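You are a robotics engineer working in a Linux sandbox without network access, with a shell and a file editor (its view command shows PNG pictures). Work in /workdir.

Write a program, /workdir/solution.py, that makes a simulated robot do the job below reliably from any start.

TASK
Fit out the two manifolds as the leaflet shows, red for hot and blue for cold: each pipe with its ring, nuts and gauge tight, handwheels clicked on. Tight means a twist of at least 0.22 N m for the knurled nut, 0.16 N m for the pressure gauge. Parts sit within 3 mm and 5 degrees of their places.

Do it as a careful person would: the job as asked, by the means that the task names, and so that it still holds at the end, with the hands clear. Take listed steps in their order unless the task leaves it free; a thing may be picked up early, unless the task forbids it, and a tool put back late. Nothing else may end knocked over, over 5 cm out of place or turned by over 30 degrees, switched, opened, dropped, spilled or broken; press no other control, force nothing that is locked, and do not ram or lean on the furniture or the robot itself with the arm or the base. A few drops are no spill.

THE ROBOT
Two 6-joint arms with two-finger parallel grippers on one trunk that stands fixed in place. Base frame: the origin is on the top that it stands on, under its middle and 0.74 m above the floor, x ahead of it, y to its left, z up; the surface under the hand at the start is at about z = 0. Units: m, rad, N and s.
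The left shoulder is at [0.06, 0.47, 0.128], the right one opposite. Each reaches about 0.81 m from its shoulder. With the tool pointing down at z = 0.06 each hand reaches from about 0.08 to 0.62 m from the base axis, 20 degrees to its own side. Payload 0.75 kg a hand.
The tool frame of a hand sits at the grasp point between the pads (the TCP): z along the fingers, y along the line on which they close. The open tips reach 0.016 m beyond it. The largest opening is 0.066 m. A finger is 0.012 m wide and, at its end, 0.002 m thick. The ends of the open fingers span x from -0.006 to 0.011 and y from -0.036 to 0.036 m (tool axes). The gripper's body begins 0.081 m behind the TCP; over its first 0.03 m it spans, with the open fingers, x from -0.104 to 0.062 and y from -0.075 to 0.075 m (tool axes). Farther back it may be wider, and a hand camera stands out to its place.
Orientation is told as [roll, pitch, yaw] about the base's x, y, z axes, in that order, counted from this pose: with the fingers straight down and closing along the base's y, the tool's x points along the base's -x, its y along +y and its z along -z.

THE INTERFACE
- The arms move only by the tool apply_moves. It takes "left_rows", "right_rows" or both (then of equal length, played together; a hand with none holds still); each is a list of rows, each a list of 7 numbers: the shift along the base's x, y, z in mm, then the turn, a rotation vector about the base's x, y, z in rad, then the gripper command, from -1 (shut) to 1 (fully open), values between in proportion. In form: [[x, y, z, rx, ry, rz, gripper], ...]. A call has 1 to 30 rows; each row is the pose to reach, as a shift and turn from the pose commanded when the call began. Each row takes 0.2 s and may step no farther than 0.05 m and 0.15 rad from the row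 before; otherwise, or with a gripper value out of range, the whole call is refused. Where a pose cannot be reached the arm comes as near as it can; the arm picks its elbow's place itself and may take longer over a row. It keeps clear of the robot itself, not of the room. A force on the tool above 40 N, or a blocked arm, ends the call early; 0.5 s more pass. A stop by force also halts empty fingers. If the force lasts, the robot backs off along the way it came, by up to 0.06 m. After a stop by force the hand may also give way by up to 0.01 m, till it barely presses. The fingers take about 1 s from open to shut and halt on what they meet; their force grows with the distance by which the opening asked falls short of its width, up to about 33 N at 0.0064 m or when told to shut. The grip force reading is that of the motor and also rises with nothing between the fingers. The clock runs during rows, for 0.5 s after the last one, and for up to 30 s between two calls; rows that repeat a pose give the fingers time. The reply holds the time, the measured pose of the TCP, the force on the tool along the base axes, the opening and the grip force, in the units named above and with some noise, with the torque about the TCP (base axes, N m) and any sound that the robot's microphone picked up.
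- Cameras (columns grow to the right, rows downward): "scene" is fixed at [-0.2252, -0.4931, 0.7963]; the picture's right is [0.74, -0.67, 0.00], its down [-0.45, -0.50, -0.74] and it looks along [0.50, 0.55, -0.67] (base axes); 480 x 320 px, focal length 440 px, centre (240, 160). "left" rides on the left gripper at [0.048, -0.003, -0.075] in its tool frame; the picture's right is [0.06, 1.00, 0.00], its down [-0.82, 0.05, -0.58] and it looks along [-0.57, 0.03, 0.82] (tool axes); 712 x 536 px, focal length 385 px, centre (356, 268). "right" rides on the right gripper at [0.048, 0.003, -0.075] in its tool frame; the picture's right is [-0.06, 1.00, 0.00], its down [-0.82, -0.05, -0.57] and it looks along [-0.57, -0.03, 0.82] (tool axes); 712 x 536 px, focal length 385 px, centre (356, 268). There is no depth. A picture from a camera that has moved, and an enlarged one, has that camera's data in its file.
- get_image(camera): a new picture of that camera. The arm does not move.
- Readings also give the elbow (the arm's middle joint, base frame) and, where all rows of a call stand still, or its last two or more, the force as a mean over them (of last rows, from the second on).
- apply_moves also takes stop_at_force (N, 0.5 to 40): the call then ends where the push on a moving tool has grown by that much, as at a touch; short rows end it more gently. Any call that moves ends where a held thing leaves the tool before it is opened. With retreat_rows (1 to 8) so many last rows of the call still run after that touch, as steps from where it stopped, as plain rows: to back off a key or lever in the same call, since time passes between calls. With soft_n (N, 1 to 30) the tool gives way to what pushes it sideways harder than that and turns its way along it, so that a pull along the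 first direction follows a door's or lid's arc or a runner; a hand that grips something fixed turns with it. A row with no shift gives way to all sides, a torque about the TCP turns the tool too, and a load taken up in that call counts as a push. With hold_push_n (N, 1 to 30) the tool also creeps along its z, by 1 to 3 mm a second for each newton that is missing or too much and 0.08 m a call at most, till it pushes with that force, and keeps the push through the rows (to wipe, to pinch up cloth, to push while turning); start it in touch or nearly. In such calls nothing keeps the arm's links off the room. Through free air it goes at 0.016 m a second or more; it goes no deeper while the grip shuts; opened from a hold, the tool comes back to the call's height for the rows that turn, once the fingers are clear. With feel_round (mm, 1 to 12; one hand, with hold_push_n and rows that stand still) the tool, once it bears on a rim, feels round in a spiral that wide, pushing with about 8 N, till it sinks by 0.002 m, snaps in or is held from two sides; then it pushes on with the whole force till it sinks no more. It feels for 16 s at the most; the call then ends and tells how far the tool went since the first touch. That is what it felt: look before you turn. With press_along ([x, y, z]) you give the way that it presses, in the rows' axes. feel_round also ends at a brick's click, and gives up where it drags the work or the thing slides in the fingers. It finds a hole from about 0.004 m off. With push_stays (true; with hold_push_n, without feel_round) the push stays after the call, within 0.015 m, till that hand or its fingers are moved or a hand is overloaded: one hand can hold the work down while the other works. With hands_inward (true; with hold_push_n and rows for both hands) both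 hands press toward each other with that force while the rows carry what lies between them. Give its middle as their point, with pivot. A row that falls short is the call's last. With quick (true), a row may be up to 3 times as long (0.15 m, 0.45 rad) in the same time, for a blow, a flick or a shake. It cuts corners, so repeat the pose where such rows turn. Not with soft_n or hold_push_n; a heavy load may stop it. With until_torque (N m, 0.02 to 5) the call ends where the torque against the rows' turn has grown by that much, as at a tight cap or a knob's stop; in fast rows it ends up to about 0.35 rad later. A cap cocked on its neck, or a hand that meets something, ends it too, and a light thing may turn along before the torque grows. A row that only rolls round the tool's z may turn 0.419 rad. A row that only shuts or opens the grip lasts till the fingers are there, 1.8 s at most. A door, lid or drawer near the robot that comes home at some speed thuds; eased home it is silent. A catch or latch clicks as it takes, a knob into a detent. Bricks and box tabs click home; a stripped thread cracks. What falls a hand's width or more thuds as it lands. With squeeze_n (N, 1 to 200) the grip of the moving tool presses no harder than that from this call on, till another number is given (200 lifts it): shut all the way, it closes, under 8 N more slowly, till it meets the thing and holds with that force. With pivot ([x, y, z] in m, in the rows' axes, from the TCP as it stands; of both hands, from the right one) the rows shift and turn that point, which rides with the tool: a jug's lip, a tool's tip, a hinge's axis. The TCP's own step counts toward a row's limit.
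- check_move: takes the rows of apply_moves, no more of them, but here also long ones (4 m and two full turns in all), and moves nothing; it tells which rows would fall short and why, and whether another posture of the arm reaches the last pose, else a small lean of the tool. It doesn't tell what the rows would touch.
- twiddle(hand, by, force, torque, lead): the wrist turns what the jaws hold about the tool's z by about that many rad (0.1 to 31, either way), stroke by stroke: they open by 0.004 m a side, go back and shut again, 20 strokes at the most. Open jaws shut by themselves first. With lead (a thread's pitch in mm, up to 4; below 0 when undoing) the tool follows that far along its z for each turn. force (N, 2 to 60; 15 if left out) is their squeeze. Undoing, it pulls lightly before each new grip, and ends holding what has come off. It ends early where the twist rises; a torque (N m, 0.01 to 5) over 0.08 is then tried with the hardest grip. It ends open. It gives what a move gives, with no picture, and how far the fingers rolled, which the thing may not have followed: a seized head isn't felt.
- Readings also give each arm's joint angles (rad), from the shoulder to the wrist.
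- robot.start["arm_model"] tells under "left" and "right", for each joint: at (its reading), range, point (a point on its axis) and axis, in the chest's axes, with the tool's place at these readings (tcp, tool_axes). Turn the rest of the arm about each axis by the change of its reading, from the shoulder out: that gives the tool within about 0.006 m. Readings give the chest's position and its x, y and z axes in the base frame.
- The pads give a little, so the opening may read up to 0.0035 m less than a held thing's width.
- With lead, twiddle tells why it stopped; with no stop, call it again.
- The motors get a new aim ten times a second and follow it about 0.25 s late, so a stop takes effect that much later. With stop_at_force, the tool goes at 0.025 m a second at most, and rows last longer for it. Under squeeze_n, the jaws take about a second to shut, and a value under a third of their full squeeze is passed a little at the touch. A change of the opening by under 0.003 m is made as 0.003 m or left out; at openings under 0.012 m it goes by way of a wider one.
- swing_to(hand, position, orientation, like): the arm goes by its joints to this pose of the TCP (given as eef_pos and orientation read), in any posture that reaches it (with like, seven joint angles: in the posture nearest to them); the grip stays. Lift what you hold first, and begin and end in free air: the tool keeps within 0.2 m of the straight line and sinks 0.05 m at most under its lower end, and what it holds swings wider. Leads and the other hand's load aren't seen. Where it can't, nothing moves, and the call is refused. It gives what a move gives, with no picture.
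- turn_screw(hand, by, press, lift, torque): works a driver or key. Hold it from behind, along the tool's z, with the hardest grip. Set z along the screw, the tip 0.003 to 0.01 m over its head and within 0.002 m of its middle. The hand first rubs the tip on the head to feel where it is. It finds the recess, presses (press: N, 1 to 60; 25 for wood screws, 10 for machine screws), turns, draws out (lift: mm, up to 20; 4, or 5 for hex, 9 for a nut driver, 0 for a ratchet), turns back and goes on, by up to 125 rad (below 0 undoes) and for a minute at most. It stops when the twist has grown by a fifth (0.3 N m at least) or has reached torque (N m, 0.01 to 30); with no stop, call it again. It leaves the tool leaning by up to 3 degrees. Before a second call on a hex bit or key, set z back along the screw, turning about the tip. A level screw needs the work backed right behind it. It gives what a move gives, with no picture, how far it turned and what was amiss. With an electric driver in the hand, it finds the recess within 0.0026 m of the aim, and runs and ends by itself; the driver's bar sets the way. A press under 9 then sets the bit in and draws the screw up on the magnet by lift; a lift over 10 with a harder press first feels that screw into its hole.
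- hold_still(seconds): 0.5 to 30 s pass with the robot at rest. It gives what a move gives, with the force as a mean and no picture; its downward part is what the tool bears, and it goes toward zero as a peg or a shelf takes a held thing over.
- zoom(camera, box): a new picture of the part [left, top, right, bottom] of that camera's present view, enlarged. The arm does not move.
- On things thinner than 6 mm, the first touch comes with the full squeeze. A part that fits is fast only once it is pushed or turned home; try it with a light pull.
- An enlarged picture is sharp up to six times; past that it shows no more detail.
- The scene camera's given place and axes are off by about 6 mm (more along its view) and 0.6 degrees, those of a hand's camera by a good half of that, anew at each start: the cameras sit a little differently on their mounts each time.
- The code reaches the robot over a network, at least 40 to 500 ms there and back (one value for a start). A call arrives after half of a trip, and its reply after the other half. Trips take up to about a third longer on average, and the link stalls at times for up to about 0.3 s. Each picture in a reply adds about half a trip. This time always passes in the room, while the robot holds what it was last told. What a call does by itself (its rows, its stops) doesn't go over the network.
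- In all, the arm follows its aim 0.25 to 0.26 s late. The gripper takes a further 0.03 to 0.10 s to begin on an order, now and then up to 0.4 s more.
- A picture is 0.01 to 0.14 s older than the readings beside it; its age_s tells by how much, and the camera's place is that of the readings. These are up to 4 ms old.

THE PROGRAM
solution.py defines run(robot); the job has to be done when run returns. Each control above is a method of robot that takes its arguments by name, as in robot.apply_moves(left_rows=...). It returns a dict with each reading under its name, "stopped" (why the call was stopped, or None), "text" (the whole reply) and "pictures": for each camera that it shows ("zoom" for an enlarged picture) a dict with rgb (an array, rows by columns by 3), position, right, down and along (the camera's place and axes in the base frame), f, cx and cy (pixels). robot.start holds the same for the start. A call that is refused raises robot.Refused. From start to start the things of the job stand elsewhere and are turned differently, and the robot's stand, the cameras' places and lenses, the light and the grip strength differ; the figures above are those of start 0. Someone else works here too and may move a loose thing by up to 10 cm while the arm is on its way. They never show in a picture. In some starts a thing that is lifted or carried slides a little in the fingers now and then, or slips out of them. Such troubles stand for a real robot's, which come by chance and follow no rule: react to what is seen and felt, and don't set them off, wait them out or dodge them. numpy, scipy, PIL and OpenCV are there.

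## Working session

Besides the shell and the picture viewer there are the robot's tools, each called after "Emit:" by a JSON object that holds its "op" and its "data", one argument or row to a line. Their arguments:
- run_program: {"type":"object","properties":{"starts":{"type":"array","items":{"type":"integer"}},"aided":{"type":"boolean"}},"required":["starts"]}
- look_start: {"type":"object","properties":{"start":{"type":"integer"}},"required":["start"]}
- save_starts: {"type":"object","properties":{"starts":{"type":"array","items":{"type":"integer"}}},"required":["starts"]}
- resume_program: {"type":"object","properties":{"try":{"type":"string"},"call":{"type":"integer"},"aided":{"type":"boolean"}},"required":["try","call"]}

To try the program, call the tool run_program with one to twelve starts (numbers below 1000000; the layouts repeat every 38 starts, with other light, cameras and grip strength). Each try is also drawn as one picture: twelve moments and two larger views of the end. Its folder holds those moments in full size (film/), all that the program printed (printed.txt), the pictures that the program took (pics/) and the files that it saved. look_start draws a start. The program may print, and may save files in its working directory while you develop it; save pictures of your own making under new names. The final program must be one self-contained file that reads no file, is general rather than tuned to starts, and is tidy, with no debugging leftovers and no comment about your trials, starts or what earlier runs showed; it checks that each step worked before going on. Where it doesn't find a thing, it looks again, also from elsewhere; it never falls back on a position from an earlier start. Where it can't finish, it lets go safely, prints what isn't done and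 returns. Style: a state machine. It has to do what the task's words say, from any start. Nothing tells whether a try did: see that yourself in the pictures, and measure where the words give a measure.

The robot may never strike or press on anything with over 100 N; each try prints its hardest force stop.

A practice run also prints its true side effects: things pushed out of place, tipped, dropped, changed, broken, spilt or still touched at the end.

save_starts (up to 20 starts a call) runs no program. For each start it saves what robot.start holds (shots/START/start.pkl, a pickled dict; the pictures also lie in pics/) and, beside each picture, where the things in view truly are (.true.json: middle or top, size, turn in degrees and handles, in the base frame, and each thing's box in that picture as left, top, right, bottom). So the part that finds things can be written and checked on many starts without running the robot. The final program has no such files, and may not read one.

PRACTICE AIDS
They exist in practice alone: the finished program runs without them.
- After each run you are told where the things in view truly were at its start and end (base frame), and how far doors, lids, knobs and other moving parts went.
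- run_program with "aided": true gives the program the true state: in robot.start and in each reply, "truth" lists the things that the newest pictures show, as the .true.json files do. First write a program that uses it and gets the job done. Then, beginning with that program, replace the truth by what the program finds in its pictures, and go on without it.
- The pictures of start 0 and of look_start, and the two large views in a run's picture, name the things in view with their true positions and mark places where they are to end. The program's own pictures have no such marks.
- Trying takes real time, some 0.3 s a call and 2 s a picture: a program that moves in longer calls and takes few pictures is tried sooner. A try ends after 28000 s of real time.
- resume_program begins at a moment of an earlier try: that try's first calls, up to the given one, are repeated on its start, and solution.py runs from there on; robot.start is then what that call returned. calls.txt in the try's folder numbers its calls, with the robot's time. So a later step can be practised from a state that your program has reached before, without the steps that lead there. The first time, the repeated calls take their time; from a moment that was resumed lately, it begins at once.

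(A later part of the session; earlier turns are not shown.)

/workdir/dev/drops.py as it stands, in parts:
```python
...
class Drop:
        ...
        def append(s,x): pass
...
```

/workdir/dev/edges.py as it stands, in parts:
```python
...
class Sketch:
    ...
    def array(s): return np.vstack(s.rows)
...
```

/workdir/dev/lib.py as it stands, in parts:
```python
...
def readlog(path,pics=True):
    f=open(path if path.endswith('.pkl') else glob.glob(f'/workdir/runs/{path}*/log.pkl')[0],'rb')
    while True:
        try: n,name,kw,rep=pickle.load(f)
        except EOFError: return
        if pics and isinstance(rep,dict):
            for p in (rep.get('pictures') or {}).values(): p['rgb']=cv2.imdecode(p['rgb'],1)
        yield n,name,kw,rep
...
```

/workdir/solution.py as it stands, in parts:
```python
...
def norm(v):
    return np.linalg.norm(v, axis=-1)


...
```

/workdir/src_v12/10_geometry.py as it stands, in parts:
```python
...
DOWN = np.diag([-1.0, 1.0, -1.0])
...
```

View /workdir/v/a.png

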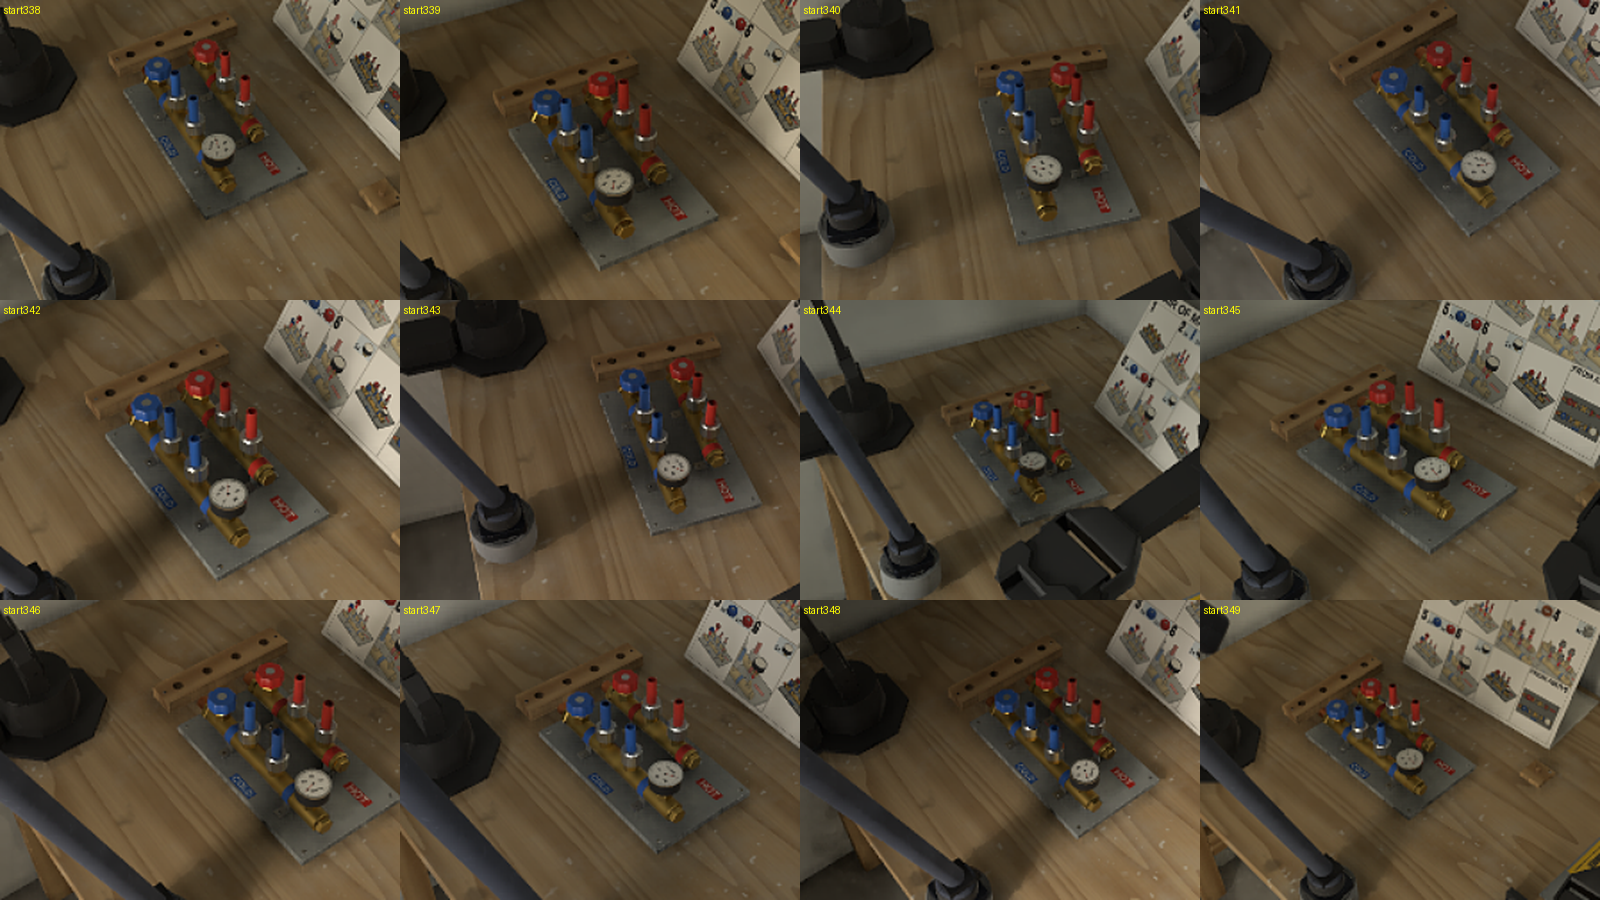

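```bash
cd /workdir/dev; cat > j7.py <<'E'
from lib import *
for d in sorted(glob.glob('/workdir/runs/03[13679]_start*'))+sorted(glob.glob('/workdir/runs/042_start*')):
    run=d.split('/')[-1]
    try: log=list(readlog(run,False))
    except Exception as e: continue
    plus,minus,last=[],[],None
    for n,name,kw,r in log:
        if isinstance(r,str) or 'left_joint angles' not in r: continue
        q=np.array(r['left_joint angles'])
        if name=='apply_moves' and 'left_rows' in kw and last is not None and kw['left_rows'][-1][6]>-.9 and not r['stopped']:
            axes=Rotation.from_euler('xyz',r['left_orientation']).as_matrix()@DOWN
            tw=-axes[:,2]@r['left_wrist_torque'];dq=q[6]-last[6]
            if abs(dq)>.3 and r['left_eef_pos'][2]>.05: (plus if dq<0 else minus).append(tw)
        last=q
    if len(plus)>5 and len(minus)>5: print(run[:3],run[9:],'+%.3f(%.3f,%d) -%.3f'%(np.mean(plus),np.std(plus),len(plus),-np.mean(minus)),end=' | ')
E
timeout 550 python j7.py; grep -n "twist" ../src/35_parts.py; grep -h "^ 0\.\|^ -0\." ../runs/042_start*/trace.txt ../runs/039_start18/trace.txt | cut -c1-200 | head -20
```

```text
031 0 +0.005(0.030,21) -0.011 | 031 14 +0.012(0.026,8) -0.015 | 031 20 +0.014(0.023,8) -0.006 | 031 27 +-0.000(0.018,7) -0.004 | 031 29 +0.035(0.030,6) -0.011 | 031 5 +0.010(0.034,8) -0.017 | 033 1 +0.024(0.037,18) -0.014 | 033 17 +0.008(0.045,19) -0.020 | 033 18 +0.001(0.039,8) -0.011 | 033 19 +0.011(0.018,10) -0.019 | 033 21 +0.003(0.032,8) -0.015 | 033 22 +-0.006(0.014,6) -0.020 | 033 24 +0.014(0.034,7) --0.000 | 033 26 +0.012(0.021,6) -0.001 | 033 4 +0.034(0.020,13) -0.023 | 033 6 +0.006(0.031,23) -0.012 | 033 7 +0.007(0.033,13) -0.010 | 036 17 +0.002(0.045,6) -0.012 | 036 38 +0.029(0.031,22) -0.026 | 036 40 +0.015(0.031,36) -0.007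 | 036 41 +0.018(0.028,35) -0.007 | 036 43 +0.012(0.031,18) -0.024 | 036 68 +0.007(0.031,16) -0.010 | 036 74 +0.025(0.034,11) -0.014 | 036 75 +0.010(0.017,8) -0.015 | 037 18 +0.013(0.031,9) -0.001 | 037 56 +-0.008(0.035,6) -0.007 | 037 57 +0.002(0.030,11) -0.007 | 037 58 +0.008(0.036,7) -0.006 | 037 59 +-0.010(0.034,12) -0.019 | 037 64 +0.008(0.036,11) -0.019 | 037 65 +-0.001(0.023,8) -0.001 | 037 68 +0.021(0.032,21) -0.012 | 039 18 +-0.007(0.029,6) -0.006 | 039 210 +0.006(0.030,39) -0.011 | 039 211 +0.015(0.033,36) -0.003 | 039 212 +0.025(0.036,14) -0.022 | 039 213 +0.005(0.033,42) -0.014 | 039 57 +0.005(0.021,12) -0.007 | 039 65 +0.012(0.030,7) -0.000 | 039 68 +0.023(0.025,10) --0.004 | 039 76 +-0.002(0.032,9) -0.007 | 039 77 +0.006(0.041,8) -0.006 | 042 98 +0.025(0.035,8) -0.012 | 042 99 +-0.003(0.041,11) -0.009 | 100:    where it lands and where it is home. 'twist' is the torque to read when a threaded part is tight,
104:    def __init__(self, kind, manifold, y, meets, catches, lands, home, twist=0.0):
106:        self.meets, self.catches, self.lands, self.home, self.twist = meets, catches, lands, home, twist
116:         + [Seat(NUT, colour, y, 0.14, 0.124, 0.075, 0.0697, twist=0.37) for colour, y in PORTS]
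118:         + [Seat(GAUGE, BLUE, NIPPLE_Y, 0.079, 0.079, 0.073, 0.068, twist=0.29)])
 0.29 0.27 0.22 0.21 0.20 0.14 0.23 0.30 0.36 0.34 0.39 0.39278 t469 DONE l 
 0.37 0.33 0.41344 t584 DONE l 
 0.41 0.42 0.41422 t719 DONE l 
 0.35 0.36 0.44515 t895 DONE l 
 0.34 0.37 0.34657 t1139 DONE l 
 0.32 0.31 0.38 0.38 0.42256 t521 DONE l 
 0.44 0.46 0.43321 t638 DONE l 
 0.27 0.35 0.33 0.28 0.39 0.41 0.38389 t755 DONE l 
 0.35 0.38 0.41454 t879 DONE l 
 0.39 0.36 0.36580 t1129 DONE l 
 0.26 0.39 0.34 0.43261 t439 DONE l 
 0.30 0.38 0.42 0.44327 t553 DONE l 
 0.30 0.26 0.27 0.35 0.35 0.39 0.40396 t666 DONE l 
 0.25 0.33 0.34 0.34 0.38 0.41474 t800 DONE l 
 0.54 0.66586 t1003 DONE l 
```

```bash
cd /workdir/dev; cat > j8.py <<'E'
from lib import *
import collections
sounds=collections.Counter();G=[];N=[]
for d in sorted(glob.glob('/workdir/runs/03[13679]_start*'))+sorted(glob.glob('/workdir/runs/042_start*')):
    run=d.split('/')[-1]
    try: log=list(readlog(run,False))
    except Exception as e: continue
    g=n_=0
    for n,name,kw,r in log:
        if isinstance(r,str) or 'left_joint angles' not in r: continue
        for l in r['text'].split('\n'):
            if 'sound' in l or 'hear' in l or 'crack' in l: sounds[''.join(c for c in l if not c.isdigit())[:70]]+=1
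        if name=='apply_moves' and 'left_rows' in kw and kw['left_rows'][-1][6]<-.9 and norm(kw['left_rows'][-1][:3])<1:
            axes=Rotation.from_euler('xyz',r['left_orientation']).as_matrix()@DOWN
            tw=-axes[:,2]@r['left_wrist_torque'];w=r['left_grip_width']
            if w>.044: g=max(g,tw)
            elif w>.028: n_=max(n_,tw)
    G.append(g);N.append(n_)
print(sounds.most_common(12));print('gauge',np.sort([g for g in G if g>.2]).round(2));print('nut',np.sort([g for g in N if g>.2]).round(2))
E
timeout 550 python j8.py; grep -n "^ 0.54 0.66" -B14 ../runs/039_start18/trace.txt | cut -c1-150; cd ..; grep -n -i "trial\|start [0-9]\|run [0-9]\|debug\|todo\|earlier\|open(" solution.py | grep -v "arm.open\|def open" | head
```

```text
[('heard: snap', 86), ('heard: thud', 52), ('heard: thud, thud', 2)]
gauge [0.3  0.3  0.31 0.31 0.31 0.31 0.32 0.32 0.32 0.33 0.33 0.34 0.34 0.34 0.34 0.34 0.34 0.34 0.34 0.34 0.35 0.35 0.35 0.35 0.35 0.35 0.35 0.36 0.36 0.36 0.36 0.36 0.37 0.37 0.37 0.38 0.38 0.39 0.39
 0.4  0.66 0.68 0.78]
nut [0.38 0.41 0.41 0.42 0.43 0.44 0.44 0.44 0.44 0.44 0.44 0.44 0.44 0.44 0.44 0.44 0.45 0.45 0.45 0.45 0.45 0.45 0.46 0.46 0.46 0.46 0.46 0.46 0.46 0.46 0.46 0.46 0.46 0.46 0.47 0.47 0.47 0.47 0.47
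 0.48 0.48 0.49 0.5  0.52 0.52 0.54]
293-   entry [0.0 0.0 0.0] slack [-0.0 0.2 -0.1] tilt 0.80 q5 -1.8
294-530 t905 INSERT l 
295-   foot [0.6 0.0 0.1] F 2.6
296-536 t919 RELEASE l 
297-538 t921 SCREW l 
298-   stroke to 2.71 w 0.0488 off [-0.5 0.2 108.2]
299-   stroke to 2.70 w 0.0488 off [-0.7 0.2 107.9]
300-   stroke to 2.70 w 0.0488 off [-1.1 0.3 109.1]
301-   stroke to -2.02 w 0.0488 off [0.9 0.8 108.2]
302-   stroke to -1.34 w 0.0488 off [1.5 0.3 107.9]
303-   stroke to -0.64 w 0.0488 off [1.2 -0.3 108.2]
304-   stroke to 0.04 w 0.0488 off [0.3 -1.1 107.8]
305-   stroke to 0.63 w 0.0488 off [-0.1 0.6 108.1]
306-573 t989 TIGHTEN l 
307: 0.54 0.66586 t1003 DONE l 
```

```bash
cd /workdir/dev; cat > j9.py <<'E'
from lib import *
for d in sorted(glob.glob('/workdir/runs/03[13679]_start*'))+sorted(glob.glob('/workdir/runs/042_start*')):
    run=d.split('/')[-1]
    try: log=list(readlog(run,False))
    except Exception as e: continue
    L=[]
    for n,name,kw,r in log:
        if isinstance(r,str) or name!='apply_moves' or 'left_rows' not in kw: continue
        axes=Rotation.from_euler('xyz',r['left_orientation']).as_matrix()@DOWN
        tw=-axes[:,2]@r['left_wrist_torque'];w=r['left_grip_width']
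        L.append((n,tw,w,kw,r))
    for i,(n,tw,w,kw,r) in enumerate(L):
        if w>.044 and tw>.5 and kw['left_rows'][-1][6]<-.9:
            print(run)
            for n,tw,w,kw,r in L[i-12:i+7]:
                print('  ',n,len(kw['left_rows']),np.round(kw['left_rows'][-1],2),{k:v for k,v in kw.items() if 'rows' not in k} or '','q7 %.3f tw %.2f w %.4f'%(r['left_joint angles'][6],tw,w),np.round(np.array(r['left_eef_pos'])*1000,1),r['left_wrist_force'],(r['stopped'] or '')[:30])
            break
E
timeout 550 python j9.py
```

```text
031_start5
   535 1 [ 0.  0.  0.  0.  0.  0. -1.] {'squeeze_n': 14} q7 2.702 tw -0.01 w 0.0488 [267.9 121.1 109.9] [-0.4, 1.8, -0.8] 
   536 29 [ 0.    0.    0.    0.05 -0.09 -2.3  -1.  ] {'until_torque': 0.12} q7 0.417 tw 0.12 w 0.0488 [268.6 119.1 109.6] [1.1, -1.4, -0.6] 
   537 29 [ 0.    0.    0.    0.05 -0.09 -2.28 -1.  ] {'until_torque': 0.12} q7 -0.012 tw -0.24 w 0.0488 [268.1 119.2 109.6] [-0.6, 2.7, 0.7] stopped in row 6 (left hand): 
   538 1 [ 0.85 -0.97  0.88 -0.01 -0.   -0.02 -1.  ]  q7 -0.012 tw -0.03 w 0.0488 [268.1 119.2 109.6] [1.6, -2.1, 3.2] 
   539 1 [0.   0.   0.   0.   0.   0.   0.86]  q7 -0.012 tw -0.03 w 0.0618 [268.2 118.4 109.7] [2.3, -3.6, 0.5] 
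   540 1 [ 0.    0.    0.   -0.    0.    0.    0.86]  q7 -0.012 tw -0.04 w 0.0618 [268.2 118.4 109.7] [1.8, -3.1, 1.0] 
   541 2 [ 1.6  -5.28 -5.95  0.02 -0.02 -0.02  0.86]  q7 -0.012 tw 0.04 w 0.0618 [270.3 114.6 107.2] [-7.7, 14.0, -2.1] 
   542 2 [-2.22  4.3  10.25 -0.02 -0.01 -0.    0.86]  q7 -0.017 tw 0.03 w 0.0618 [269.6 115.8 106.6] [9.2, -15.0, -0.6] 
   543 2 [ 0.99  0.17  1.   -0.    0.    0.01  0.86]  q7 -0.012 tw -0.04 w 0.0618 [269.5 116.  106.8] [6.5, -12.7, -3.5] 
   544 2 [ 0.63 -1.04  3.16 -0.   -0.   -0.    0.86]  q7 -0.012 tw 0.02 w 0.0618 [270.  116.6 108.2] [3.8, -4.1, -6.5] 
   545 1 [ 1.2  -0.62 -9.71  0.02  0.01 -0.    0.86]  q7 -0.012 tw 0.01 w 0.0618 [270.1 115.9 108.3] [2.6, -4.7, 1.4] 
   546 1 [ 0.  0.  0.  0.  0.  0. -1.] {'squeeze_n': 200} q7 -0.012 tw 0.00 w 0.0482 [269.6 115.7 108.3] [-4.6, 6.6, 0.2] 
   547 1 [ 0.    0.    0.    0.   -0.   -0.04 -1.  ]  q7 -0.014 tw 0.65 w 0.0482 [269.7 115.7 108.3] [-1.0, -4.2, 2.9] 
   548 1 [ 0.    0.    0.    0.   -0.   -0.01 -1.  ]  q7 -0.016 tw 0.78 w 0.0482 [269.7 115.7 108.3] [-0.4, -5.3, 2.1] 
   549 1 [-0.3  -0.9   0.12 -0.01  0.    0.05 -1.  ]  q7 -0.014 tw 0.03 w 0.0482 [269.7 115.7 108.3] [0.8, -1.3, 0.0] 
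   550 1 [0.   0.   0.   0.   0.   0.   0.95]  q7 -0.016 tw 0.01 w 0.0640 [269.8 115.2 108.4] [-5.4, 8.3, -4.4] 
   551 6 [-0.19  0.16 40.53 -0.01 -0.    0.    0.95]  q7 -0.017 tw 0.02 w 0.0640 [270.8 114.1 143.1] [2.9, -5.7, -1.1] 
   553 16 [ 70.33 328.63 147.69   0.01   0.02   1.09   0.95]  q7 0.136 tw -0.01 w 0.0640 [345.1 440.3 298.6] [6.7, -1.4, 3.4] 
039_start18
   571 9 [ 0.    0.    0.    0.02  0.03 -0.69 -1.  ] {'until_torque': 0.12} q7 -0.038 tw 0.14 w 0.0488 [278.4  31.8 107.6] [4.9, -10.8, 1.4] 
   572 9 [ 0.    0.    0.    0.02  0.03 -0.68 -1.  ] {'until_torque': 0.12} q7 -0.627 tw -0.28 w 0.0488 [278.   33.6 108. ] [-6.7, 14.8, -2.4] stopped in row 9 (left hand): 
   573 1 [-0.45 -0.7   0.15  0.    0.   -0.02 -1.  ]  q7 -0.625 tw -0.02 w 0.0484 [278.   33.7 107.9] [3.7, -7.2, 4.3] 
   574 1 [0.   0.   0.   0.   0.   0.   0.86]  q7 -0.625 tw -0.00 w 0.0616 [277.4  33.1 108.2] [-3.4, 9.4, -4.4] 
   575 1 [ 0.    0.    0.   -0.   -0.    0.    0.86]  q7 -0.625 tw -0.01 w 0.0616 [278.5  33.5 107.9] [-3.3, 5.8, -1.5] 
   576 2 [-1.26 -6.01 -6.78  0.01  0.   -0.    0.86]  q7 -0.618 tw -0.02 w 0.0616 [276.5  29.5 105.6] [-7.8, 19.5, -4.1] 
   577 2 [ 2.85  0.44 21.79 -0.04 -0.02 -0.    0.86]  q7 -0.621 tw 0.03 w 0.0616 [278.1  26.4 109.6] [3.8, -11.1, -4.0] 
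   578 2 [-0.59  3.88 -5.61  0.01  0.    0.    0.86]  q7 -0.623 tw 0.02 w 0.0616 [278.1  29.1 106.8] [9.5, -22.6, 1.7] 
   579 2 [-2.65  0.93  0.5   0.01  0.01  0.    0.86]  q7 -0.616 tw -0.04 w 0.0616 [278.   30.  106.3] [10.6, -20.4, -0.8] 
   580 2 [ 0.98 -1.41  3.1  -0.01 -0.   -0.01  0.86]  q7 -0.623 tw 0.01 w 0.0616 [277.   31.3 106.4] [1.7, -3.8, -7.1] 
   581 1 [ -0.13  -0.57 -14.     0.02   0.01   0.     0.86]  q7 -0.623 tw -0.03 w 0.0616 [276.8  31.1 106.9] [-2.7, 4.1, -0.6] 
   582 1 [ 0.  0.  0.  0.  0.  0. -1.] {'squeeze_n': 200} q7 -0.625 tw -0.02 w 0.0480 [277.8  31.1 107.3] [-8.0, 17.9, -3.0] 
   583 1 [ 0.    0.    0.    0.    0.   -0.04 -1.  ]  q7 -0.625 tw 0.54 w 0.0480 [277.8  31.1 107.3] [-7.0, 12.9, 0.0] 
   584 1 [ 0.    0.    0.    0.    0.   -0.01 -1.  ]  q7 -0.627 tw 0.66 w 0.0480 [277.8  31.1 107.3] [-6.2, 11.8, -0.5] 
   585 1 [ 0.79 -0.17  0.93 -0.   -0.    0.05 -1.  ]  q7 -0.625 tw 0.00 w 0.0480 [277.8  31.  107.3] [-5.0, 11.1, 0.3] 
   586 1 [0.   0.   0.   0.   0.   0.   0.95]  q7 -0.625 tw -0.01 w 0.0640 [277.8  30.9 107.4] [-4.3, 9.8, -3.1] 
   587 6 [-0.46  0.89 41.55 -0.01 -0.01  0.01  0.95]  q7 -0.625 tw -0.02 w 0.0640 [278.1  30.4 140.9] [-3.3, 7.4, -8.0] 
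   589 20 [ 48.24 418.21 141.43   0.    -0.03   1.71   0.95]  q7 0.063 tw 0.02 w 0.0640 [328.1 447.1 302. ] [9.2, -2.1, 5.3] 
039_start76
   626 1 [0.   0.   0.   0.   0.   0.   0.86]  q7 -1.140 tw 0.01 w 0.0619 [266.2 -24.3 111.4] [0.3, -0.4, 0.0] 
   627 5 [ 2.82  1.19  3.5   0.   -0.   -0.    0.86]  q7 -1.143 tw 0.03 w 0.0619 [266.9 -25.1 117. ] [2.1, -6.6, 4.3] 
   628 5 [-0.25  1.24 -1.65  0.    0.    0.    0.86]  q7 -1.140 tw -0.05 w 0.0619 [266.1 -23.8 113. ] [-1.5, 2.1, -1.3] 
   629 5 [ 1.15 -0.89  2.7  -0.01 -0.   -0.01  0.86]  q7 -1.148 tw 0.02 w 0.0619 [267.1 -24.1 114.1] [-4.2, 6.6, -2.3] 
   630 1 [0.   0.   0.   0.   0.   0.01 0.86]  q7 -1.147 tw -0.05 w 0.0619 [267.7 -24.5 115.5] [2.3, -5.6, 2.2] 
   631 2 [ -6.15  -5.21 -10.97   0.02   0.01  -0.     0.86]  q7 -1.134 tw -0.04 w 0.0619 [263.  -27.3 109. ] [-9.3, 23.2, -4.9] 
   632 2 [ 3.5   1.71 23.55 -0.04 -0.02  0.01  0.86]  q7 -1.129 tw -0.04 w 0.0619 [263.8 -27.7 111.6] [-1.1, 1.9, -7.8] 
   633 2 [-0.06  2.25 -1.78  0.01  0.   -0.01  0.86]  q7 -1.131 tw 0.01 w 0.0619 [265.3 -27.3 113.2] [9.4, -22.6, 1.8] 
   634 2 [-0.95  1.98 -2.46  0.01  0.    0.    0.86]  q7 -1.131 tw 0.02 w 0.0619 [264.4 -24.9 110.2] [10.8, -27.2, 2.1] 
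   635 2 [ 1.75 -3.4   6.65 -0.02 -0.01 -0.    0.86]  q7 -1.131 tw -0.03 w 0.0619 [266.2 -26.9 117.4] [7.2, -14.9, 0.1] 
   636 1 [ -2.39  -1.15 -14.59   0.02   0.01  -0.     0.86]  q7 -1.131 tw -0.05 w 0.0619 [266.1 -28.  116.1] [-1.2, 4.4, -1.5] 
   637 1 [ 0.  0.  0.  0.  0.  0. -1.] {'squeeze_n': 200} q7 -1.131 tw -0.04 w 0.0483 [263.8 -27.  115.4] [-6.3, 15.6, -0.1] 
   638 1 [ 0.    0.    0.   -0.   -0.   -0.04 -1.  ]  q7 -1.133 tw 0.52 w 0.0483 [263.8 -27.  115.4] [-0.3, -1.4, 3.2] 
   639 1 [ 0.    0.    0.   -0.   -0.   -0.01 -1.  ]  q7 -1.133 tw 0.68 w 0.0483 [263.8 -27.  115.4] [1.8, -8.0, 5.2] 
   640 1 [-2.38 -0.16 -2.03  0.    0.01  0.05 -1.  ]  q7 -1.133 tw 0.02 w 0.0483 [263.8 -27.  115.4] [7.2, -12.8, 8.9] 
   641 1 [0.   0.   0.   0.   0.   0.   0.95]  q7 -1.133 tw -0.01 w 0.0642 [264.  -28.1 115.2] [5.8, -11.7, 4.6] 
   642 6 [-0.26  0.02 32.4   0.    0.   -0.01  0.95]  q7 -1.131 tw -0.03 w 0.0642 [262.3 -28.1 148.3] [-7.1, 14.5, -4.5] 
   644 23 [ 69.96 466.96 144.58   0.03   0.1    2.26   0.95]  q7 0.049 tw -0.00 w 0.0642 [336.4 438.5 303.2] [3.8, -1.6, 0.8] 
```

```bash
cd /workdir; cmp solution.py fallback_v12.py
```

```text
(no output)
```

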